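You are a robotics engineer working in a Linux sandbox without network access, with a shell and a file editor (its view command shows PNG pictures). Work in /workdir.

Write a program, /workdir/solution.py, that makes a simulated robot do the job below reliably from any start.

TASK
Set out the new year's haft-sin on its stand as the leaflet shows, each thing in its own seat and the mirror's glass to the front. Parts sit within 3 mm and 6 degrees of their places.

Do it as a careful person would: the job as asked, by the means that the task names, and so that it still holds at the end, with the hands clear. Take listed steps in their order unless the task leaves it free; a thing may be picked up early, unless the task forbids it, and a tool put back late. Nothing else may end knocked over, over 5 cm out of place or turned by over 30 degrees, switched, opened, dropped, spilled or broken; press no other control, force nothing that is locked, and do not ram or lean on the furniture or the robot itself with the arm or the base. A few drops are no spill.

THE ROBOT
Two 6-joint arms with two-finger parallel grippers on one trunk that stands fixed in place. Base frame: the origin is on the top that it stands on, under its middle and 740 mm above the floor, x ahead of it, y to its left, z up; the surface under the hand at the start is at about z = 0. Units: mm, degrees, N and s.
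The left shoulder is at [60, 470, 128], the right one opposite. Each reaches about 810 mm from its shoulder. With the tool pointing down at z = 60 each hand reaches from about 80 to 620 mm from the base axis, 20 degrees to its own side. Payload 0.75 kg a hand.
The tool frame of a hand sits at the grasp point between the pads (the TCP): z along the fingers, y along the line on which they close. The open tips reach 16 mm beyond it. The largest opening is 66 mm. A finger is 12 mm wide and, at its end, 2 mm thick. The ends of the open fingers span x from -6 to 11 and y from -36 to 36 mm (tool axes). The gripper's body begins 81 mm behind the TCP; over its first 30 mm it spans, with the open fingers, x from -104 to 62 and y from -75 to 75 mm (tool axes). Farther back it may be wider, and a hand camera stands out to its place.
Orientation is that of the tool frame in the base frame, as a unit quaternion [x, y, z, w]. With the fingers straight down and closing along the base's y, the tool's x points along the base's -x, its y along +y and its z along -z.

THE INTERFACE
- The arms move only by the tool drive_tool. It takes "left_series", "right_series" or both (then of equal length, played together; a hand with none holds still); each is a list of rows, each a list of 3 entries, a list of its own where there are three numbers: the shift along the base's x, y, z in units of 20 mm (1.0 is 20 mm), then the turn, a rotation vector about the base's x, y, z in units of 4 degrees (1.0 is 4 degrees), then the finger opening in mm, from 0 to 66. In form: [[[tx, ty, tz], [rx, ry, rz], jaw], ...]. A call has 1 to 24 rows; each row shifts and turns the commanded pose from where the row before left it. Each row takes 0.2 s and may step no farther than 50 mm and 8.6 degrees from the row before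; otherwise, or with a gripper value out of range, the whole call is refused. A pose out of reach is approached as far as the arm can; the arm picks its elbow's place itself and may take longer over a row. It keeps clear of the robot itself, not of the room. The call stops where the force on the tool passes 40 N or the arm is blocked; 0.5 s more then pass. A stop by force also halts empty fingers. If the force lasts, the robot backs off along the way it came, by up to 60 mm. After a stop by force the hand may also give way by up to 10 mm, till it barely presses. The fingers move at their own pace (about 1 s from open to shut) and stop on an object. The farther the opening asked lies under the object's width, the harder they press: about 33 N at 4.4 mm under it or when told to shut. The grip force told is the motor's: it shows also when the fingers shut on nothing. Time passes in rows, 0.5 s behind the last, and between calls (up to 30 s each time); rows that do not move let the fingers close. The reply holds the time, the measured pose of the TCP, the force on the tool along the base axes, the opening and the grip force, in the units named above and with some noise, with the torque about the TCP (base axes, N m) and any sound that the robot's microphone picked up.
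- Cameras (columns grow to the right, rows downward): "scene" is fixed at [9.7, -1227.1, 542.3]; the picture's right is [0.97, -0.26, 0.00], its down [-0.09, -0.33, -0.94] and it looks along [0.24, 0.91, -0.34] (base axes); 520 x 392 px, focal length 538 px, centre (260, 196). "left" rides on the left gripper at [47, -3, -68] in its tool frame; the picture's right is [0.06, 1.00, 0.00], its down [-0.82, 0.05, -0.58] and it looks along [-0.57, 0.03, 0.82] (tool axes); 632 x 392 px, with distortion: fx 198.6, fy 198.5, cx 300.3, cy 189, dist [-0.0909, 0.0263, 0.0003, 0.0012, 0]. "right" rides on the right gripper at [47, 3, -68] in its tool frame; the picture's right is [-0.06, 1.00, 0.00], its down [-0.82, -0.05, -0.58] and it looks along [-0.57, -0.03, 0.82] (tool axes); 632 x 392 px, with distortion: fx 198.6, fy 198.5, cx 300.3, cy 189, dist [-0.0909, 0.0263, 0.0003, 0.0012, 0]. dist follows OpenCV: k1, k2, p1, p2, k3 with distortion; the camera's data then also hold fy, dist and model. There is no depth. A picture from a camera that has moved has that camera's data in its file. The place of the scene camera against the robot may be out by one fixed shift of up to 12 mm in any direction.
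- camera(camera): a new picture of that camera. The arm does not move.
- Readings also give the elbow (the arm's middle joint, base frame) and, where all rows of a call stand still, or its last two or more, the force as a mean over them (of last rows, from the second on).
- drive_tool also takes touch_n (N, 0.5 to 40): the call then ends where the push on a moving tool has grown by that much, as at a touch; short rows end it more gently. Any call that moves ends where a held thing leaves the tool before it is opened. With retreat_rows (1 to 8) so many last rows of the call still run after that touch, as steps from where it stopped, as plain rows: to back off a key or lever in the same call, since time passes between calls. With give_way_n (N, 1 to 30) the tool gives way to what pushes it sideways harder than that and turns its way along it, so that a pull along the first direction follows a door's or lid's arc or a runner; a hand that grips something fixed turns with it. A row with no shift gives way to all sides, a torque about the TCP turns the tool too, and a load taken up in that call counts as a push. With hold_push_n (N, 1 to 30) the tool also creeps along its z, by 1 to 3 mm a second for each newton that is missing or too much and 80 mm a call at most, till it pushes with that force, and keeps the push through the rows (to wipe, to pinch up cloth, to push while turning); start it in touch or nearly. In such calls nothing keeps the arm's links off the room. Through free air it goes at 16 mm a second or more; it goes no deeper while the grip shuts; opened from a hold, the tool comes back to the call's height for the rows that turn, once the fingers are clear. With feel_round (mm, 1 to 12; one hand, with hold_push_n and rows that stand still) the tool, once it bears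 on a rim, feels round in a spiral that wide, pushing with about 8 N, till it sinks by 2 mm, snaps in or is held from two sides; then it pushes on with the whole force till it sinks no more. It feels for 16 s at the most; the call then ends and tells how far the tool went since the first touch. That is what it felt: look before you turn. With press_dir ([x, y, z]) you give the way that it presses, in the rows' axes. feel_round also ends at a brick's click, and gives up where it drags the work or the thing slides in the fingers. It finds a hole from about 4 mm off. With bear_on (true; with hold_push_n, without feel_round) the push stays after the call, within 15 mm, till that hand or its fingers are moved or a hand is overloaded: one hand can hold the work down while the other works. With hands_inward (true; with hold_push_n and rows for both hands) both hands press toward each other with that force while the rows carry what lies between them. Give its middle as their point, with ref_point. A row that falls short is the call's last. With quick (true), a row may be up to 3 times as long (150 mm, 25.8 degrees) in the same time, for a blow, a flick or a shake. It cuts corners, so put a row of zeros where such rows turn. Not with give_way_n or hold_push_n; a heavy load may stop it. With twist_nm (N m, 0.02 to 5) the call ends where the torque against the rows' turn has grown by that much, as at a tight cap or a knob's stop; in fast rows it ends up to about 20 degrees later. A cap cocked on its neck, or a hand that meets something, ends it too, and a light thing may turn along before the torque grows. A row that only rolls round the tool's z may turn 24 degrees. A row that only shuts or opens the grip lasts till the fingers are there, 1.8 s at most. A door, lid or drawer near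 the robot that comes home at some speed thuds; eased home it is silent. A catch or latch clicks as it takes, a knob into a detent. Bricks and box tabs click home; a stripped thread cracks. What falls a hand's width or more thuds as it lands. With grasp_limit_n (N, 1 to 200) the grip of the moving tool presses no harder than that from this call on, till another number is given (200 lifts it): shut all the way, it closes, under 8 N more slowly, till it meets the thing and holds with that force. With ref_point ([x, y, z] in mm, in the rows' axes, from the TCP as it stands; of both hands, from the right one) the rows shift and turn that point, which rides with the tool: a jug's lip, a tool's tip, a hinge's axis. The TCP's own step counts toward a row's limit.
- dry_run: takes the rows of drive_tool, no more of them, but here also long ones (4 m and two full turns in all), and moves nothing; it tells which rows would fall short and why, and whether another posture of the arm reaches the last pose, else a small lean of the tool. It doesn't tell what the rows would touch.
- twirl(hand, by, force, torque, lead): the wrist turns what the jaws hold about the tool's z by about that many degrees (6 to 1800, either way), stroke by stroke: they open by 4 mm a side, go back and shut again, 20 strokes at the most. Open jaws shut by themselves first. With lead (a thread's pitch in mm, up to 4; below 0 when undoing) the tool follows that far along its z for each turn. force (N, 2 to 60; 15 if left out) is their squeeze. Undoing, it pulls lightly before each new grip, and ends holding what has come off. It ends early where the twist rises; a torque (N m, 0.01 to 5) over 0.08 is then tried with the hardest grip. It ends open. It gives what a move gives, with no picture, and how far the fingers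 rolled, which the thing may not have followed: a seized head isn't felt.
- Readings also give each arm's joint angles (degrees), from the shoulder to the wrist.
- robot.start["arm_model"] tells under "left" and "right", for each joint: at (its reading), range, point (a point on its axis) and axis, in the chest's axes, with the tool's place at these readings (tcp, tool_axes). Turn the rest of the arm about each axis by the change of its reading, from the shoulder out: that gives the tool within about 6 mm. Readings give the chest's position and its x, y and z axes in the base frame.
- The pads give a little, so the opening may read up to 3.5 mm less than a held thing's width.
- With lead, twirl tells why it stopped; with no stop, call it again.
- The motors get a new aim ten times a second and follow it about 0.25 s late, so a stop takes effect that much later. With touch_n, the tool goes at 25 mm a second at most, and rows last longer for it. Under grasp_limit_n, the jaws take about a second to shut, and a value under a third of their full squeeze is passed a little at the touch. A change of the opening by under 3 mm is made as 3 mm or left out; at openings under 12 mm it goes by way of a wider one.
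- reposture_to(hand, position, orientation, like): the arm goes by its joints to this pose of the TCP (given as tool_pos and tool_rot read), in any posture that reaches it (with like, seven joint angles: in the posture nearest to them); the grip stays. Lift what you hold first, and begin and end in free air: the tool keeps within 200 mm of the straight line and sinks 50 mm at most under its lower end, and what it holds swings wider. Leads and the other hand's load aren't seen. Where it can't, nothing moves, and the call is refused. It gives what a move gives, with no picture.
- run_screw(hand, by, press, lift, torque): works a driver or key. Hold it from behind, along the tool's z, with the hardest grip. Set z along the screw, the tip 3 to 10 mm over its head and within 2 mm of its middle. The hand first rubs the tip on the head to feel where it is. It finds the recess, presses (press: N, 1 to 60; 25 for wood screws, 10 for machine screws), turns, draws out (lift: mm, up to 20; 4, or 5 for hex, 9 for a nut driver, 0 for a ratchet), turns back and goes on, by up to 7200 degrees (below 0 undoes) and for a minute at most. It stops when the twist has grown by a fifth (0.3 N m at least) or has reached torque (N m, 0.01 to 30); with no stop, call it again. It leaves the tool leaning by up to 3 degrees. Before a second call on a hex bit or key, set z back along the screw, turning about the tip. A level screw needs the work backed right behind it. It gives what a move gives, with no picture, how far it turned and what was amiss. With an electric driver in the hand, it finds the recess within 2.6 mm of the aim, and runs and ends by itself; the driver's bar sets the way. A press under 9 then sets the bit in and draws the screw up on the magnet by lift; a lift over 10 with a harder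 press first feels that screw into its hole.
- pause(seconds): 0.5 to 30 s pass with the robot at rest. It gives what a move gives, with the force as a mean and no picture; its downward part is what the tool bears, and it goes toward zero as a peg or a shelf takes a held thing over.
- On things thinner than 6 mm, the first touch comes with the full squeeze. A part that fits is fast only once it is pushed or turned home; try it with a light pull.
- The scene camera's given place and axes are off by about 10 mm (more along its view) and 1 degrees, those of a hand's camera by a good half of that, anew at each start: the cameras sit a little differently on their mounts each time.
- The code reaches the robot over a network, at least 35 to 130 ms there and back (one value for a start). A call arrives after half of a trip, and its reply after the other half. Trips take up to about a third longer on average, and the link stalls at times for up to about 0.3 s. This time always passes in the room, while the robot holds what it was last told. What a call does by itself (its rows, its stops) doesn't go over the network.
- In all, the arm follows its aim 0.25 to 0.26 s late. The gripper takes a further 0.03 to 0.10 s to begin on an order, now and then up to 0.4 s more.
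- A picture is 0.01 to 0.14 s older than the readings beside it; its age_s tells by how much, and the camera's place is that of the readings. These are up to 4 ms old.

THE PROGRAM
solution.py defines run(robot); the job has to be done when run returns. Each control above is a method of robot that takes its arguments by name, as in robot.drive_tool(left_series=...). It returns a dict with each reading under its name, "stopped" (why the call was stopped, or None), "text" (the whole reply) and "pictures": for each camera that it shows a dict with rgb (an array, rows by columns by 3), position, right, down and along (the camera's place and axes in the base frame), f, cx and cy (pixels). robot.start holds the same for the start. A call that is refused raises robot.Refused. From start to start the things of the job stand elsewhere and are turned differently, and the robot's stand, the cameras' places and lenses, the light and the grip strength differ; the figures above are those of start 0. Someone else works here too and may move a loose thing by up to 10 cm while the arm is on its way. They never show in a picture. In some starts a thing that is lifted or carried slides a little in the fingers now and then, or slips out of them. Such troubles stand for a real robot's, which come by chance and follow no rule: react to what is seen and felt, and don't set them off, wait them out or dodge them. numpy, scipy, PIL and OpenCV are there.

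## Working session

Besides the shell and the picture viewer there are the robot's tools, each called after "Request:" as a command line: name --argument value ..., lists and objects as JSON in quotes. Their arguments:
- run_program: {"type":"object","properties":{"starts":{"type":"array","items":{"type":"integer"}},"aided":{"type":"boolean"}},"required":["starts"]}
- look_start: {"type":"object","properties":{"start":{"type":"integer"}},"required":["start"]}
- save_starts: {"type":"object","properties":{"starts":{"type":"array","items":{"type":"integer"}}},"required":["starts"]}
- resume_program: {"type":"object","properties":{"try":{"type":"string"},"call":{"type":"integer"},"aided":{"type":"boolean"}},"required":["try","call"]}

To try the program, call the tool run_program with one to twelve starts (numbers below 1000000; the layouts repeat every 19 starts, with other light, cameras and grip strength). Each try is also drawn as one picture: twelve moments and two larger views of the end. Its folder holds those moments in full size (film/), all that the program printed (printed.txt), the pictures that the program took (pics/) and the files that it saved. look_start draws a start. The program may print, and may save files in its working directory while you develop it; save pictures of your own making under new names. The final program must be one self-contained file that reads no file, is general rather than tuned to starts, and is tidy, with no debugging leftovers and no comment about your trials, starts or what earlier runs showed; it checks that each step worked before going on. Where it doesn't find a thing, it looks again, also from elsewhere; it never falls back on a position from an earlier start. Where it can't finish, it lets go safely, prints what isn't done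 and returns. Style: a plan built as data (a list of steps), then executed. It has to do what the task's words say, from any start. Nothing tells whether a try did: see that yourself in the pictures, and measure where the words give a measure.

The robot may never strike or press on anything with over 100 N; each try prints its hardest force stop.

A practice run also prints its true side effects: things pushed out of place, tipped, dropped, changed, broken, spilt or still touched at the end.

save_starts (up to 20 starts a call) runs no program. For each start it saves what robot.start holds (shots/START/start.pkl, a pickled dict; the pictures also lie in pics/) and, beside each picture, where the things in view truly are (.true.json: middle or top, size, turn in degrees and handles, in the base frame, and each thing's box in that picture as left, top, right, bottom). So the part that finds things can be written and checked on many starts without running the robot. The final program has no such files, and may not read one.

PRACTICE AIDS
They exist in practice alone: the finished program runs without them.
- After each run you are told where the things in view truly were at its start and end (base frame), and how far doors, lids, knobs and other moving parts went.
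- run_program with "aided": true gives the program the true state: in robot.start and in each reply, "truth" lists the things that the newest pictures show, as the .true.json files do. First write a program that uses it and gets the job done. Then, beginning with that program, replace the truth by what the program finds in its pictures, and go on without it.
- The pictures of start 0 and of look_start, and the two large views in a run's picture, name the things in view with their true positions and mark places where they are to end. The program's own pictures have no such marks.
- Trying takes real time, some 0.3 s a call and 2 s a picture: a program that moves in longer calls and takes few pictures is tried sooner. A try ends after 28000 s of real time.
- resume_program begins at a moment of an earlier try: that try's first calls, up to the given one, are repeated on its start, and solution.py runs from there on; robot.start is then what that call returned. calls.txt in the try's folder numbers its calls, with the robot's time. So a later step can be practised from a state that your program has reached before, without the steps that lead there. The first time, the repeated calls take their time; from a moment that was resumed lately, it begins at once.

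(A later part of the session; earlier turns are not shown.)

View /workdir/v/a.png

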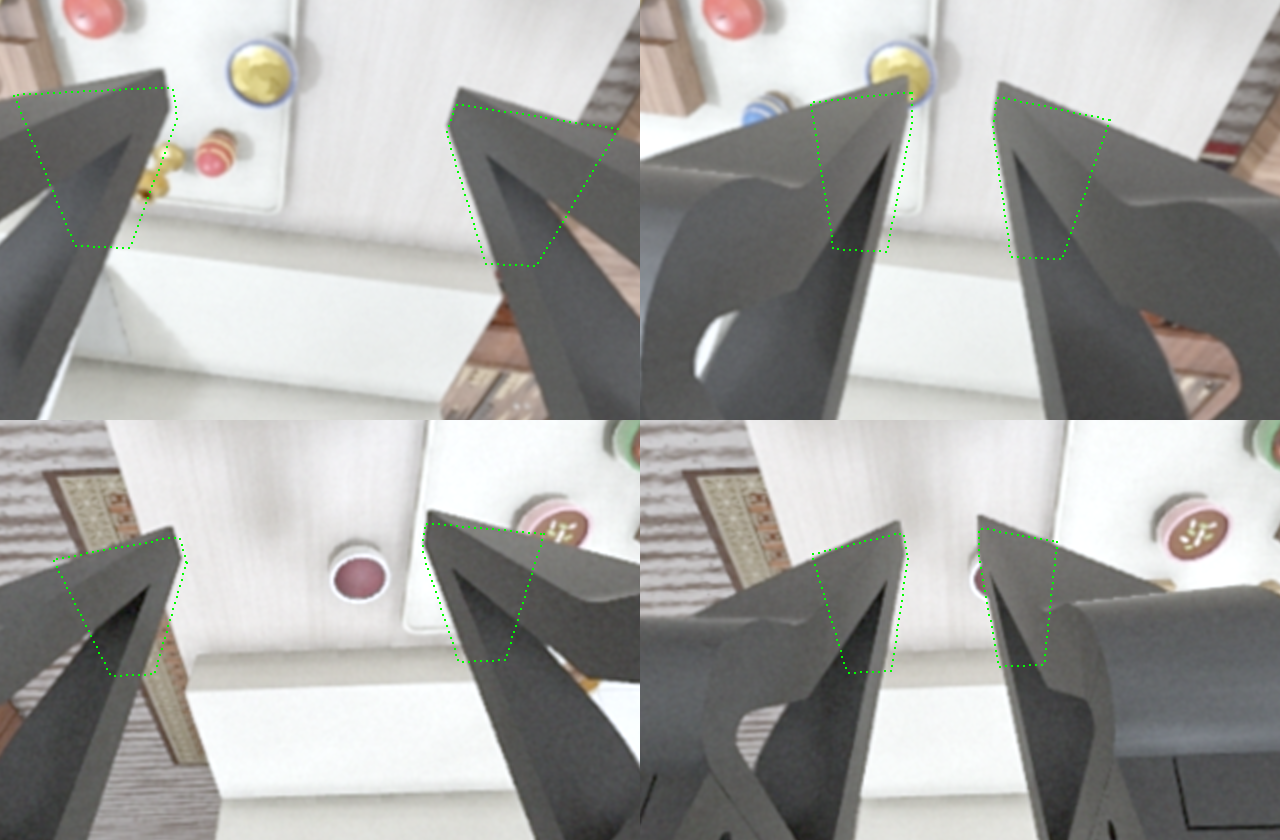

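```bash
cd /workdir && ls -la . src dev runs && cat src/a_geom.py src/b_shape.py src/c_view.py
```

```text
.:
total 68
drwxr-xr-x  9 agent agent  4096 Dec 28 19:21 .
drwxr-xr-x 22 root  root   4096 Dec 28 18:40 ..
drwxr-xr-x  3 agent agent  4096 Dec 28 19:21 dev
drwxr-xr-x  2 agent agent  4096 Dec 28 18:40 pics
drwxr-xr-x 14 agent agent  4096 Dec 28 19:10 runs
drwxr-xr-x 21 agent agent  4096 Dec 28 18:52 shots
-rw-r--r--  1 agent agent  2713 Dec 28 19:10 solution.py
drwxr-xr-x  2 agent agent  4096 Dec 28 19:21 src
drwxr-xr-x  3 agent agent  4096 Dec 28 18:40 start0
-rw-r--r--  1 agent agent   968 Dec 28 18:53 tab.py
-rw-r--r--  1 agent agent 23183 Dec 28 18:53 tab.txt
drwxr-xr-x  2 agent agent  4096 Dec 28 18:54 v

dev:
total 1119648
drwxr-xr-x 3 agent agent      4096 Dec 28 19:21 .
drwxr-xr-x 9 agent agent      4096 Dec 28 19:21 ..
drwxr-xr-x 2 agent agent      4096 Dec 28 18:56 __pycache__
-rw-r--r-- 1 agent agent 200597436 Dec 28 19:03 ba.pkl
-rw-r--r-- 1 agent agent      2042 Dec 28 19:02 ba.py
-rw-r--r-- 1 agent agent  61206771 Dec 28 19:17 cal_004_start0.pkl
-rw-r--r-- 1 agent agent  61210958 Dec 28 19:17 cal_004_start1.pkl
-rw-r--r-- 1 agent agent  61211353 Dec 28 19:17 cal_004_start4.pkl
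-rw-r--r-- 1 agent agent  61211237 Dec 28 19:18 cal_004_start9.pkl
-rw-r--r-- 1 agent agent  71300378 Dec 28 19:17 cal_007_start5.pkl
-rw-r--r-- 1 agent agent  69020479 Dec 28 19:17 cal_007_start8.pkl
-rw-r--r-- 1 agent agent  72060553 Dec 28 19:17 cal_007_start9.pkl
-rw-r--r-- 1 agent agent      1848 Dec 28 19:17 calib_off.py
-rw-r--r-- 1 agent agent      1381 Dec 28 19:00 cam.py
-rw-r--r-- 1 agent agent      1496 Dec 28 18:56 drv.py
-rw-r--r-- 1 agent agent 288346093 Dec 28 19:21 fing.pkl
-rw-r--r-- 1 agent agent       793 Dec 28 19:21 fing.py
-rw-r--r-- 1 agent agent       633 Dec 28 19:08 fr.py
-rw-r--r-- 1 agent agent      2060 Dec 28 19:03 kfit.py
-rw-r--r-- 1 agent agent      1735 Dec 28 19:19 kin.py
-rw-r--r-- 1 agent agent      3752 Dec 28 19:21 lib.py
-rw-r--r-- 1 agent agent 200251119 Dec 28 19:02 sf.pkl
-rw-r--r-- 1 agent agent      1174 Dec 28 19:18 side.py
-rw-r--r-- 1 agent agent      6111 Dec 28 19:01 standfit.py
-rw-r--r-- 1 agent agent       533 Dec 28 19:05 trk.py
-rw-r--r-- 1 agent agent       859 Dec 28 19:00 vw.py

runs:
total 56
drwxr-xr-x 14 agent agent 4096 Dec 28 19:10 .
drwxr-xr-x  9 agent agent 4096 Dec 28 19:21 ..
drwxr-xr-x  3 agent agent 4096 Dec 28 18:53 002_start1
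drwxr-xr-x  4 agent agent 4096 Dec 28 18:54 003_start0
drwxr-xr-x  4 agent agent 4096 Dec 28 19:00 004_start0
drwxr-xr-x  4 agent agent 4096 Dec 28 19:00 004_start1
drwxr-xr-x  4 agent agent 4096 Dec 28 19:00 004_start4
drwxr-xr-x  4 agent agent 4096 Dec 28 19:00 004_start9
drwxr-xr-x  4 agent agent 4096 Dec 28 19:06 005_start2
drwxr-xr-x  4 agent agent 4096 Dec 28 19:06 005_start3
drwxr-xr-x  4 agent agent 4096 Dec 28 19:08 006_start2
drwxr-xr-x  4 agent agent 4096 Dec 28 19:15 007_start5
drwxr-xr-x  4 agent agent 4096 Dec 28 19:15 007_start8
drwxr-xr-x  4 agent agent 4096 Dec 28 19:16 007_start9

src:
total 32
drwxr-xr-x 2 agent agent 4096 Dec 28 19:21 .
drwxr-xr-x 9 agent agent 4096 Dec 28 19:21 ..
-rw-r--r-- 1 agent agent 5051 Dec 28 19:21 a_geom.py
-rw-r--r-- 1 agent agent 1846 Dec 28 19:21 b_shape.py
-rw-r--r-- 1 agent agent 9483 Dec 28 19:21 c_view.py
"""Sets out the haft-sin on its stand, step by step as the leaflet shows.

Each arm first calibrates itself and its camera on the stand and on its own
fingers.  Things are found by their colours, measured by fitting their outlines
to the hand cameras' pictures, and looked at again before they are gripped,
in the hand, and in their seats.  Units: mm, degrees, N.
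"""
import itertools
from dataclasses import dataclass, field

import cv2
import numpy as np
from scipy.optimize import least_squares
from scipy.spatial.transform import Rotation

# ------------------------------------------------------------------ geometry

X, Y, Z = np.eye(3)


def turn(axis, degrees):
    """Rotation matrices about an axis, one for each angle given."""
    x, y, z = axis
    cross = np.array([[0, -z, y], [z, 0, -x], [-y, x, 0]])
    angle = np.radians(degrees)[..., None, None]
    return np.eye(3) + np.sin(angle) * cross + (1 - np.cos(angle)) * (cross @ cross)


def from_rotvec(vector):
    return Rotation.from_rotvec(vector, degrees=True).as_matrix()


def to_rotvec(matrix):
    return Rotation.from_matrix(matrix).as_rotvec(degrees=True)


def frame(position=(0, 0, 0), rotation=np.eye(3)):
    """4 x 4 poses from positions and rotation matrices."""
    batch = np.broadcast_shapes(np.shape(position)[:-1], np.shape(rotation)[:-2])
    pose = np.zeros(batch + (4, 4))
    pose[..., :3, :3], pose[..., :3, 3], pose[..., 3, 3] = rotation, position, 1
    return pose


inverse = np.linalg.inv
length = np.linalg.norm


def carry(pose, points):
    """Points given in a pose's own axes, in the axes that the pose is given in."""
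    points = np.asarray(points, float)
    if points.ndim == 1:
        return pose[..., :3, :3] @ points + pose[..., :3, 3]
    return points @ np.swapaxes(pose[..., :3, :3], -1, -2) + pose[..., None, :3, 3]


def shifted(pose, shift):
    return frame(shift) @ pose


def nudged(pose, step):
    """The pose shifted by step[:3] and turned by step[3:] about its own origin."""
    return frame(pose[..., :3, 3] + step[..., :3], from_rotvec(step[..., 3:]) @ pose[..., :3, :3])


def offset(pose, origin):
    """The step that nudges origin to pose."""
    turned = pose[..., :3, :3] @ np.swapaxes(origin[..., :3, :3], -1, -2)
    return np.concatenate([pose[..., :3, 3] - origin[..., :3, 3], to_rotvec(turned)], -1)


def angle_between(a, b):
    return np.degrees(np.arccos(np.clip(a @ b / length(a) / length(b), -1, 1)))


def righting(axis, to=Z):
    """The least rotation that lays one unit vector along another."""
    normal = np.cross(axis, to)
    if length(normal) < 1e-9:
        return np.eye(3) if axis @ to > 0 else turn(X, 180)
    return turn(normal / length(normal), angle_between(axis, to))


def pointing(heading, lean):
    """Tool rotation: fingers down, leaning by `lean` toward the compass `heading`."""
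    return turn(Z, heading) @ turn(Y, 180 - np.asarray(lean, float))


# ---------------------------------------------------------------- kinematics

UPPER_ARM = np.array([59.55, 0, 300])
FOREARM, HAND = 300.0, 199.7
JOINT_LOW = np.array([-170, -70, 24, -100, 18, -168])
JOINT_HIGH = np.array([170, 66, 170, 100, 120, 168])


class Linkage:
    """An arm's nominal geometry; `sense` is the way its waist and rolls count."""

    def __init__(self, shoulder, sense):
        self.shoulder, self.sense = np.array(shoulder, float), sense

    def forward(self, joints):
        waist, lift, elbow, roll, pitch, twist = np.moveaxis(joints, -1, 0)
        upper = turn(Z, self.sense * waist) @ turn(Y, lift)
        fore = upper @ turn(Y, elbow)
        hand = fore @ turn(Z, self.sense * roll) @ turn(Y, pitch) @ turn(Z, self.sense * twist)
        tip = self.shoulder + upper @ UPPER_ARM + fore[..., 2] * FOREARM + hand[..., 2] * HAND
        return frame(tip, hand)

    def solve(self, pose):
        """Joint angles for tool poses; the elbow comes out straight beyond reach."""
        wrist = pose[..., :3, 3] - pose[..., :3, 2] * HAND - self.shoulder
        upper = length(UPPER_ARM)
        kink = np.degrees(np.arctan2(UPPER_ARM[0], UPPER_ARM[2]))
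        span = length(wrist, axis=-1).clip(10, upper + FOREARM - 1e-6)
        heading = np.degrees(np.arctan2(wrist[..., 1], wrist[..., 0]))
        slope = np.arctan2(length(wrist[..., :2], axis=-1), wrist[..., 2])
        at_shoulder = np.arccos((upper ** 2 + span ** 2 - FOREARM ** 2) / (2 * upper * span))
        at_elbow = np.arccos((upper ** 2 + FOREARM ** 2 - span ** 2) / (2 * upper * FOREARM))
        lift, elbow = np.degrees(slope - at_shoulder) - kink, 180 - np.degrees(at_elbow) + kink
        hand = np.swapaxes(turn(Z, heading) @ turn(Y, lift + elbow), -1, -2) @ pose[..., :3, :3]
        roll = np.degrees(np.arctan2(hand[..., 1, 2], hand[..., 0, 2]))
        pitch = np.degrees(np.arccos(hand[..., 2, 2].clip(-1, 1)))
        twist = np.degrees(np.arctan2(hand[..., 2, 1], -hand[..., 2, 0]))
        return np.stack([self.sense * heading, lift, elbow,
                         self.sense * roll, pitch, self.sense * twist], -1)


# -------------------------------------------------------------------- shapes

@dataclass(eq=False)
class Piece:
    """A convex part of a thing, or a flat patch (decal) on such a part."""
    points: np.ndarray
    colour: str
    decals: list = field(default_factory=list)
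    dark: bool = False      # it looks darker than whatever lies round it
    crisp: bool = True      # its border with the thing's other pieces shows

    def faces(self, eye):
        a, b, c = self.points[[0, len(self.points) // 3, 2 * len(self.points) // 3]]
        return np.cross(b - a, c - a) @ (eye - a) > 0


def ring(radius, z, x=0.0, y=0.0, count=48):
    angles = np.arange(count) * 2 * np.pi / count
    return np.c_[x + radius * np.cos(angles), y + radius * np.sin(angles), np.full(count, z)]


def lathed(colour, *profile, decals=(), **looks):
    """A piece turned about z through (radius, height) points."""
    return Piece(np.vstack([ring(*point) for point in profile]), colour, list(decals), **looks)


def polygon(*corners):
    """Points along a polygon's sides, close enough together to be cut off behind a camera."""
    corners = np.array(corners, float)
    return np.vstack([np.linspace(a, b, int(length(b - a) / 5) + 1, endpoint=False)
                      for a, b in zip(corners, np.roll(corners, -1, 0))])


def rectangle(x0, x1, y0, y1, z):
    return polygon((x0, y0, z), (x1, y0, z), (x1, y1, z), (x0, y1, z))


def finger_shape(jaw, sections):
    """Both fingers from (z, x from, x to, inner y, outer y) cuts, y beyond the opening."""
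    points = np.array([(x, jaw / 2 + y, z) for z, x0, x1, y0, y1 in sections
                       for x in (x0, x1) for y in (y0, y1)])
    return [Piece(points * [1, side, 1], "finger", dark=True) for side in (1, -1)]


FINGER = [(16, -4, 4, 0, 2), (-40, -25, 25, 4, 22), (-70, -22, 22, 4, 26)]
# ------------------------------------------------------------------ pictures

class View:
    """A hand camera's picture, undistorted, and the pose it was taken from."""

    BORDER = np.array([24, 16])

    def __init__(self, picture, joints, jaw):
        self.joints, self.jaw = joints, jaw
        self.pose = self.tool = None
        self.focal = np.array([picture["f"], picture.get("fy", picture["f"])])
        centre = np.array([picture["cx"], picture["cy"]])
        self.centre = centre + self.BORDER
        raw = np.asarray(picture["rgb"], np.float32) / 255
        self.size = np.array(raw.shape[1::-1]) + 2 * self.BORDER
        lens = [np.c_[np.r_[np.diag(self.focal), [[0, 0]]], np.r_[c, 1]] for c in (centre, self.centre)]
        maps = cv2.initUndistortRectifyMap(lens[0], np.array(picture.get("dist", [0.] * 5), float),
                                           None, lens[1], tuple(self.size.tolist()), cv2.CV_32FC1)
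        self.inside = cv2.remap(np.ones(raw.shape[:2], np.uint8), *maps, cv2.INTER_NEAREST)
        rgb = cv2.remap(raw, *maps, cv2.INTER_CUBIC, borderMode=cv2.BORDER_REPLICATE)
        self.rgb = cv2.GaussianBlur(rgb / self.white(raw), (0, 0), 0.6).clip(0.01, None)
        self.tones = self.rgb @ np.float32([[0.35, 1.2, 0.4], [0.45, -1.2, 0.4], [0.2, 0, -0.8]])
        self.masks = {}

    @staticmethod
    def white(raw):
        """The colour of the pale table and tray in this picture."""
        pixels = cv2.blur(raw, (5, 5))[::4, ::4].reshape(-1, 3)
        top, bottom = pixels.max(1), pixels.min(1)
        pale = (bottom > 0.68 * top) & (top > 0.55 * np.percentile(top, 95))
        if pale.sum() < 50:
            return np.float32([0.8, 0.8, 0.8])
        unclipped = pale & (top < 0.97)
        tinted = pixels[unclipped if unclipped.sum() > 50 else pale]
        tint = np.median(tinted / tinted.mean(1, keepdims=True), 0)
        return (tint * np.median(pixels[pale].mean(1))).astype(np.float32)

    def pixels(self, local):
        """Pixels of points given in the camera's own axes."""
        return local[..., :2] / np.maximum(local[..., 2:], 1e-3) * self.focal + self.centre

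    def project(self, points):
        return self.pixels(carry(inverse(self.pose), points))

    def on_level(self, pixels, height):
        """Where the rays through these pixels meet a level plane."""
        flat = (np.asarray(pixels, float) - self.centre) / self.focal
        rays = np.concatenate([flat, np.ones(flat.shape[:-1] + (1,))], -1) @ self.pose[:3, :3].T
        eye = self.pose[:3, 3]
        return eye + rays * (height - eye[2]) / np.minimum(rays[..., 2:], -1e-3)

    def hulls(self, shape, pose):
        """(piece, its hull in pixels, the hull's corners on the thing), back to front."""
        local = inverse(self.pose) @ pose
        eye = inverse(local)[:3, 3]
        for solid in sorted(shape, key=lambda s: -abs(s.points[:, 2].mean() - eye[2])):
            for piece in [solid] + [d for d in solid.decals if d.faces(eye)]:
                seen = carry(local, piece.points)
                ahead = seen[:, 2] > 3
                if ahead.sum() >= 3:
                    pixels = self.pixels(seen[ahead])
                    order = cv2.convexHull(pixels.astype(np.float32), returnPoints=False)[:, 0]
                    yield piece, pixels[order], piece.points[ahead][order]

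    def paint(self, hulls):
        """A picture of which hull lies on top at each pixel, counted from 1."""
        labels = np.zeros(self.size[::-1], np.uint8)
        for number, (_, pixels, _) in enumerate(hulls, 1):
            cv2.fillConvexPoly(labels, np.rint(pixels * 16).astype(np.int32), number % 256 or 1, shift=4)
        return labels

    def unhidden(self, bodies=(), fingers=True):
        """The pixels that neither the fingers nor these (shape, pose) bodies cover."""
        bodies = list(bodies) + [(finger_shape(self.jaw, FINGER), self.tool)] * fingers
        covered = self.paint(h for shape, pose in bodies for h in self.hulls(shape, pose))
        free = (self.inside > 0) & (covered == 0)
        return cv2.erode(free.astype(np.uint8), np.ones((7, 7), np.uint8), borderValue=0)

    def outline(self, shape, pose, free, spacing=3.0):
        """Visible edge points on the thing, their outward normals and their pieces."""
        hulls = list(self.hulls(shape, pose))
        labels, local = self.paint(hulls), inverse(self.pose) @ pose
        found = [(np.zeros((0, 3)), np.zeros((0, 2)), np.zeros(0, object))]
        for number, (piece, pixels, corners) in enumerate(hulls, 1):
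            sides = np.roll(pixels, -1, 0) - pixels
            spans = length(sides, axis=1) + 1e-9
            along = np.arange(0, spans.sum(), spacing)
            side = np.searchsorted(np.cumsum(spans), along, side="right")
            part = (along - (np.cumsum(spans) - spans)[side]) / spans[side]
            after = (side + 1) % len(pixels)
            depth = carry(local, corners)[:, 2]
            weight = part / depth[after] / (part / depth[after] + (1 - part) / depth[side])
            points = corners[side] + (corners[after] - corners[side]) * weight[:, None]
            normals = sides[side, ::-1] * [1, -1] / spans[side, None]
            at = pixels[side] + sides[side] * part[:, None]
            inner = lookup(labels, at - 1.2 * normals).astype(int)
            outer = lookup(labels, at + 1.7 * normals)
            own = (inner >= number) & (inner <= number + len(piece.decals))
            keep = own & (outer < number) & (lookup(free, at) > 0)
            if not piece.crisp:
                keep &= outer == 0
            found.append((points[keep], normals[keep], np.full(keep.sum(), piece, object)))
        return [np.concatenate(column) for column in zip(*found)]

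    def edges(self, pixels, normals, dark, reach):
        """Distance along each normal to the likeliest edge, and that edge's strength."""
        steps = np.arange(-reach - 1.5, reach + 1.51, 0.5)
        at = (pixels[:, None] + normals[:, None] * steps[:, None]).astype(np.float32)
        tones = cv2.remap(self.tones, at, None, cv2.INTER_LINEAR, borderMode=cv2.BORDER_REPLICATE)
        slope, steps = tones[:, 4:] - tones[:, :-4], steps[2:-2]
        slope = np.where(dark[:, None], slope[..., 0], length(slope, axis=2))
        middle = slope[:, 1:-1]
        peak = (middle >= slope[:, :-2]) & (middle > slope[:, 2:]) & (middle > 0.02)
        merit = peak * np.sqrt(middle.clip(0, 0.4)) * np.exp(-(steps[1:-1] / reach) ** 2)
        rows, best = np.arange(len(pixels)), merit.argmax(1) + 1
        before, top, after = (slope[rows, best + k] for k in (-1, 0, 1))
        finer = (0.25 * (before - after) / np.minimum(before - 2 * top + after, -1e-9)).clip(-0.5, 0.5)
        return steps[best] + finer, top * (merit.max(1) > 0)


def lookup(image, pixels):
    """The image's values at the nearest pixels; zero beyond its border."""
    column, row = np.moveaxis(np.rint(pixels).astype(int), -1, 0)
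    within = (column >= 0) & (column < image.shape[1]) & (row >= 0) & (row < image.shape[0])
    return image[row * within, column * within] * within


@dataclass
class Fit:
    """A pose fitted to edges, what the edges tell of it, and how many agree."""
    pose: np.ndarray
    information: np.ndarray
    hits: int
    share: float


def fit_edges(looks, shape, guess, spread, reaches=(4, 3, 2, 2), anchor=None):
    """Moves a shape till its outline lies on the edges in (view, free mask) looks.

    `spread` tells how far, in three shifts and three turns, the pose may stray
    from `anchor` (the guess, if none is given).
    """
    pose, prior = guess, np.diag(1 / np.square(np.array(spread, float)))
    anchor = guess if anchor is None else anchor
    information, hits, total = np.zeros((6, 6)), 0, 0
    for reach in reaches:
        marks = []
        for view, free in looks:
            points, normals, pieces = view.outline(shape, pose, free)
            if len(points):
                pixels = view.project(carry(pose, points))
                dark = np.array([piece.dark for piece in pieces])
                distance, strength = view.edges(pixels, normals, dark, reach)
                edge = (pixels * normals).sum(1) + distance
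                marks.append((view, points, normals, edge, np.minimum(strength / 0.12, 1)))
        if not marks:
            return Fit(guess, np.zeros((6, 6)), 0, 0.0)
        for _ in range(3):
            information, pull = np.zeros((6, 6)), prior @ offset(anchor, pose)
            hits = total = 0
            for view, points, normals, edge, weight in marks:
                world = carry(pose, points)
                local = carry(inverse(view.pose), world)
                across = normals * view.focal / local[:, 2:]
                slope = np.c_[across, -(across * local[:, :2]).sum(1) / local[:, 2]] @ view.pose[:3, :3].T
                jacobian = np.c_[slope, np.radians(np.cross(world - pose[:3, 3], slope))]
                error = edge - (view.pixels(local) * normals).sum(1)
                trust = weight / (1 + (error / (0.3 * reach)) ** 2) ** 2 / EDGE_NOISE ** 2
                information += jacobian.T @ (jacobian * trust[:, None])
                pull += jacobian.T @ (trust * error)
                hits, total = hits + int(((abs(error) < 0.9) & (weight > 0)).sum()), total + len(error)
            pose = nudged(pose, np.linalg.solve(information + prior, pull))
    return Fit(pose, information, hits, hits / total)


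EDGE_NOISE = 1.0
```

```bash
cd /workdir && cat dev/lib.py dev/vw.py dev/drv.py && cat tab.txt | head -60
```

```text
import glob,pickle,warnings,numpy as np
for f in sorted(glob.glob('/workdir/src/[a-z]_*.py')): exec(compile(open(f).read(),f,'exec'),globals())
from vw import sheet,load
np.set_printoptions(precision=2,suppress=True,linewidth=200)
def mkview(l):
    v=View(l['pic'],None,l['o'][l['side']+'_opening']); p,R,tp,tR=l['cam']; v.pose=frame(p,R); v.tool=frame(tp,tR); return v
def show(view,items=(),box=None,sc=2,gam=1,free=None):
    im=(255*np.clip(view.rgb*.8,0,1)**gam).astype(np.uint8)
    x0,y0,x1,y1=(0,0,*view.size) if box is None else [int(a) for a in box]
    im=cv2.warpAffine(im,np.array([[sc,0,-x0*sc],[0,sc,-y0*sc]],float),(int((x1-x0)*sc),int((y1-y0)*sc)),flags=cv2.INTER_CUBIC)
    for k,(shape,pose) in enumerate(items):
        P,n,pc=view.outline(shape,pose,view.inside if free is None else free)
        for u in view.project(carry(pose,P)) if len(P) else []:
            a=np.rint((u-[x0,y0])*sc).astype(int)
            if 0<=a[0]<im.shape[1] and 0<=a[1]<im.shape[0]: im[a[1]:a[1]+(2 if sc>1.5 else 1),a[0]:a[0]+(2 if sc>1.5 else 1)]=(0,255,0) if pc[0].colour not in('green','teal') else (255,0,255)
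    return im
def around(view,P,half_mm):
    c=view.project(np.array(P,float)); h=half_mm*198/max(20,carry(inverse(view.pose),np.array(P,float))[2]); return [c[0]-h,c[1]-h,c[0]+h,c[1]+h],h
def shapefit(make,par,obs,spread,iters=(4,3,3,2,2,2),fixed=(),psig=3.):
    """obs: dicts with looks, pose; make(par,ob)->shape.  Refines par and the poses together."""
    par=dict(par); keys=[k for k in par if k not in fixed]; p0=dict(par)
    for ob in obs: ob.setdefault('anchor',ob['pose'].copy())
    def dist(view,shape,pose,idx,pts):
        flat=[p for s in shape for p in [s]+s.decals]; H={id(p):px for p,px,_ in view.hulls(shape,pose)}; out=np.zeros(len(pts))
        for i in np.unique(idx):
            px=H.get(id(flat[i]))
            if px is None: continue
            s=np.roll(px,-1,0)-px; L=length(s,axis=1); g=L>1e-6; n=s[g,::-1]*[1,-1]/L[g,None]
            out[idx==i]=(pts[idx==i]@n.T-(px[g]*n).sum(1)).max(1)
        return out
    for reach in iters:
        Hs=np.eye(len(keys))/psig**2; bs=np.array([(p0[k]-par[k]) for k in keys])/psig**2; errs=[]
        for ob in obs:
            sh=make(par,ob); flat=[p for s in sh for p in [s]+s.decals]; M=[]
            for view,free in ob['looks']:
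                P,n,pc=view.outline(sh,ob['pose'],free)
                if not len(P): continue
                px=view.project(carry(ob['pose'],P)); d,st=view.edges(px,n,np.array([p.dark for p in pc]),reach)
                M.append((view,np.array([flat.index(p) for p in pc]),px+n*d[:,None],np.minimum(st/.12,1)))
            ob['sol']=None
            if not M: continue
            f=lambda s,T:np.concatenate([dist(v,s,T,i,p) for v,i,p,w in M])
            e=f(sh,ob['pose']); W=np.concatenate([m[3] for m in M])/(1+(e/(.3*reach))**2)**2; errs.append(e); ob['share']=(abs(e)<.9).mean()
            J=np.stack([(f(sh,nudged(ob['pose'],d*.05))-e)/.05 for d in np.eye(6)],1)
            Jg=np.stack([(f(make({**par,k:par[k]+.05},ob),ob['pose'])-e)/.05 for k in keys],1)
            Pr=np.diag(1/np.square(ob.get('spread',spread))); Ai=inverse(J.T@(J*W[:,None])+Pr); B=J.T@(Jg*W[:,None]); b=-J.T@(W*e)+Pr@offset(ob['anchor'],ob['pose'])
            Hs+=Jg.T@(Jg*W[:,None])-B.T@Ai@B; bs+=-Jg.T@(W*e)-B.T@Ai@b; ob['sol']=(Ai,B,b)
        dg=np.linalg.solve(Hs,bs)
        for k,x in zip(keys,dg): par[k]+=x
        for ob in obs:
            if ob['sol']: Ai,B,b=ob['sol']; ob['pose']=nudged(ob['pose'],Ai@(b-B@dg))
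    e=np.concatenate(errs); sd=np.sqrt(np.diag(inverse(Hs)))
    print('share %.2f med %.2f'%((abs(e)<.9).mean(),np.median(abs(e))),' '.join('%s=%.2f(%.1f)'%(k,par[k],s) for k,s in zip(keys,sd)))
    return par
import cv2,numpy as np,pickle
def sheet(ims,path,cols=2,scale=1,labels=None):
    out=[]
    for i,im in enumerate(ims):
        im=np.ascontiguousarray(im)
        if im.ndim==2: im=np.dstack([im]*3)
        im=np.clip(im,0,255).astype(np.uint8)
        if scale!=1: im=cv2.resize(im,None,fx=scale,fy=scale,interpolation=cv2.INTER_CUBIC if scale>1 else cv2.INTER_AREA)
        im=im.copy()
        if labels: cv2.putText(im,str(labels[i]),(3,14),0,0.45,(255,0,255),1)
        out.append(im)
    H=max(i.shape[0] for i in out); W=max(i.shape[1] for i in out)
    out=[np.pad(i,((0,H-i.shape[0]),(0,W-i.shape[1]),(0,0))) for i in out]
    while len(out)%cols: out.append(out[0]*0)
    cv2.imwrite(path,np.vstack([np.hstack(out[i:i+cols]) for i in range(0,len(out),cols)])[:,:,::-1])
def load(run): return pickle.load(open(f'/workdir/runs/{run}/log.pkl','rb'))
import numpy as np, pickle, time
from kin import *
LOG=[]
class Arm:
    def __init__(s, robot, side):
        s.r=robot; s.side=side; s.last=robot.start
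        s.p,s.R=pose(robot.start,side); s.jaw=66
    def go(s,p,R,jaw=None,step=30,still=2,**kw):
        if jaw is not None: s.jaw=jaw
        d=np.array(p,float)-s.p; v=rv(R@s.R.T)
        n=int(max(1,np.ceil(np.linalg.norm(d)/step),np.ceil(np.linalg.norm(v)/8)))
        rows=[[list(d/n/20),list(v/n/4),s.jaw]]*n+[[[0,0,0],[0,0,0],s.jaw]]*still
        while rows:
            o=s.r.drive_tool(**{s.side+'_series':rows[:24]},**kw); rows=rows[24:]
        s.p=np.array(p,float); s.R=R; s.last=o
        if o['stopped']: print('STOP',o['stopped'])
        LOG.append(dict(kind='move',side=s.side,cp=s.p,cR=s.R,jaw=s.jaw,o={k:v for k,v in o.items() if k not in('pictures',)}))
        return o
    def snap(s,tag=None):
        o=s.r.camera(camera=s.side)
        LOG.append(dict(kind='pic',side=s.side,tag=tag,cp=s.p,cR=s.R,pic=o['pictures'][s.side],o={k:v for k,v in s.last.items() if k!='pictures'},truth=o.get('truth')))
        return o['pictures'][s.side]
def ok(side,p,R):
    q=ik(side,p,R)
    return q is not None and q[2]>28 and q[1]<68 and q[1]>-60 and q[2]<160 and abs(q[3])<90 and 15<q[4]<122 and abs(q[5])<170
def path_ok(side,p0,R0,p1,R1):
    v=rv(R1@R0.T)
    return all(ok(side,p0+(p1-p0)*t,rot(v,t)@R0) for t in np.linspace(0.1,1,10))
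def save(robot):
    pickle.dump(dict(log=LOG,start=robot.start),open('log.pkl','wb'))
===== 0 scene [    9.7 -1227.1   542.3] (392, 520, 3) 538.5 L [344.4, 75.0, 221.9] R [313.9, -161.9, 256.9] 198.6 (392, 632, 3) chest [0.1, 0.1, 128.1] [60.0, 470.0, 0.0]
  arched mirror          [505, -275, 81] [100, 12, 150] -90 0 6 sr 
  blue coin bowl         [383, 367, 25] [57, 57, 37] -141 0 6 slr 
  blue wooden egg        [440, 245, 33] [38, 38, 48] -90 0 9 sr 
  brass candlestick      [260, 270, 40] [34, 34, 67] 117 0 6 slr 
  brass candlestick      [493, 271, 40] [34, 34, 67] -91 0 6 sr 
  garlic bulb            [340, -201, 26] [41, 41, 40] 34 0 6 slr 
  haft-sin stand         [336, 10, 24] [336, 216, 35] -90 0 6 slr 
  pink pudding bowl      [438, -294, 23] [57, 57, 34] 80 0 6 sl 
  red candle             [510, -135, 49] [13, 13, 86] -90 0 6 slr 
  red candle             [510, -65, 49] [13, 13, 86] -90 0 6 slr 
  red wooden egg         [470, 325, 33] [38, 38, 48] -90 0 9 sr 
  small purple bowl      [228, -321, 23] [57, 54, 34] 35 0 6 slr 
  small red apple        [350, 235, 26] [43, 43, 39] -90 0 6 slr 
  small yellow bowl      [271, 346, 23] [57, 54, 34] -84 0 6 slr 
  teal sprout bowl       [75, 126, 31] [57, 57, 62] -129 0 0 s 
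  white sumac bowl       [482, -409, 21] [57, 57, 41] 33 0 0 sl 
===== 1 scene [-84.1 997.7 441.1] (392, 520, 3) 517.1 L [349.9, 229.3, 223.6] R [338.0, -97.4, 222.2] 198.6 (392, 632, 3) chest [0.0, -0.1, 127.9] [60.0, 470.0, 0.0]
  arched mirror          [505, -175, 81] [100, 12, 150] -90 0 6 slr 
  blue coin bowl         [399, 420, 25] [57, 57, 37] -115 0 6 slr 
  blue wooden egg        [513, 268, 30] [38, 38, 48] 124 0 6 slr 
  brass candlestick      [510, 348, 40] [34, 34, 67] 8 0 6 slr 
  garlic bulb            [435, -112, 26] [41, 41, 40] -90 0 6 slr 
  green oleaster bowl    [280, -127, 27] [57, 57, 42] 137 0 6 slr 
  haft-sin stand         [336, 110, 24] [336, 216, 35] -90 0 6 slr 
  pink pudding bowl      [422, -248, 23] [57, 57, 34] -175 0 6 slr 
  red candle             [510, -35, 49] [13, 13, 86] -90 0 6 sr 
  red candle             [510, 35, 49] [13, 13, 86] -90 0 6 s 
  red wooden egg         [351, 548, 24] [38, 38, 48] 155 0 0 sl 
  small purple bowl      [143, -294, 17] [57, 54, 34] 154 0 0 s 
  small red apple        [508, 410, 26] [43, 43, 39] 113 0 6 sr 
  small yellow bowl      [134, 339, 17] [57, 54, 34] -120 0 0 s 
  teal sprout bowl       [243, 340, 37] [57, 57, 62] 58 0 6 sl 
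  white sumac bowl       [137, -113, 21] [57, 57, 41] -33 0 0 s 
===== 2 scene [-302.5 -582.3  544.3] (392, 520, 3) 494.4 L [338.2, 100.7, 222.0] R [304.6, -178.1, 243.9] 198.6 (392, 632, 3) chest [0.1, 0.0, 128.0] [60.0, 470.0, 0.0]
  arched mirror          [505, -275, 81] [100, 12, 150] -90 0 6 slr 
  blue coin bowl         [520, 318, 25] [57, 57, 37] -43 0 6 s 
  blue wooden egg        [486, 5, 30] [38, 38, 48] 2 0 6 sl 
  brass candlestick      [410, 342, 40] [34, 34, 67] -8 0 6 slr 
  brass candlestick      [489, 222, 40] [34, 34, 67] 33 0 6 slr 
  garlic bulb            [437, -278, 26] [41, 41, 40] 113 0 6 slr 
  green oleaster bowl    [187, -326, 23] [57, 57, 42] -11 8 -3 sr 
  pink pudding bowl      [346, -220, 23] [57, 57, 34] -46 0 6 slr 
  red candle             [510, -135, 49] [13, 13, 86] -90 0 6 sr 
  red candle             [510, -65, 49] [13, 13, 86] -90 0 6 sr 
  red wooden egg         [483, 459, 24] [38, 38, 48] 30 0 0 slr 
  small purple bowl      [336, -323, 23] [57, 54, 34] -128 0 6 slr 
  small red apple        [320, 308, 26] [43, 43, 39] -6 0 6 slr 
  small yellow bowl      [340, 451, 17] [57, 54, 34] 28 0 0 sl 
  teal sprout bowl       [228, 351, 37] [57, 57, 62] 120 0 6 sl 
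  white sumac bowl       [146, -101, 21] [57, 57, 41] -30 0 0 sr 
===== 3 scene [ -792.5 -1798.9  1044.4] (392, 520, 3) 538.5 L [321.2, 147.0, 223.3] R [332.2, -118.7, 222.9] 198.6 (392, 632, 3) chest [0.1, 0.1, 128.0] [60.0, 470.0, 0.0]
  arched mirror          [505, -275, 81] [100, 12, 150] -90 0 6 sr 
  blue coin bowl         [505, 88, 25] [57, 57, 37] 179 0 6 sl 
  blue wooden egg        [440, 245, 33] [38, 38, 48] -90 0 9 slr 
  brass candlestick      [279, 268, 40] [34, 34, 67] 47 0 6 slr 
  brass candlestick      [523, 312, 40] [34, 34, 67] -7 0 6 slr 
  garlic bulb            [448, -249, 26] [41, 41, 40] 76 0 6 slr 
  green oleaster bowl    [355, -215, 27] [57, 57, 42] -90 0 6 slr 
  pink pudding bowl      [432, -429, 17] [57, 57, 34] -85 0 0 slr 
```

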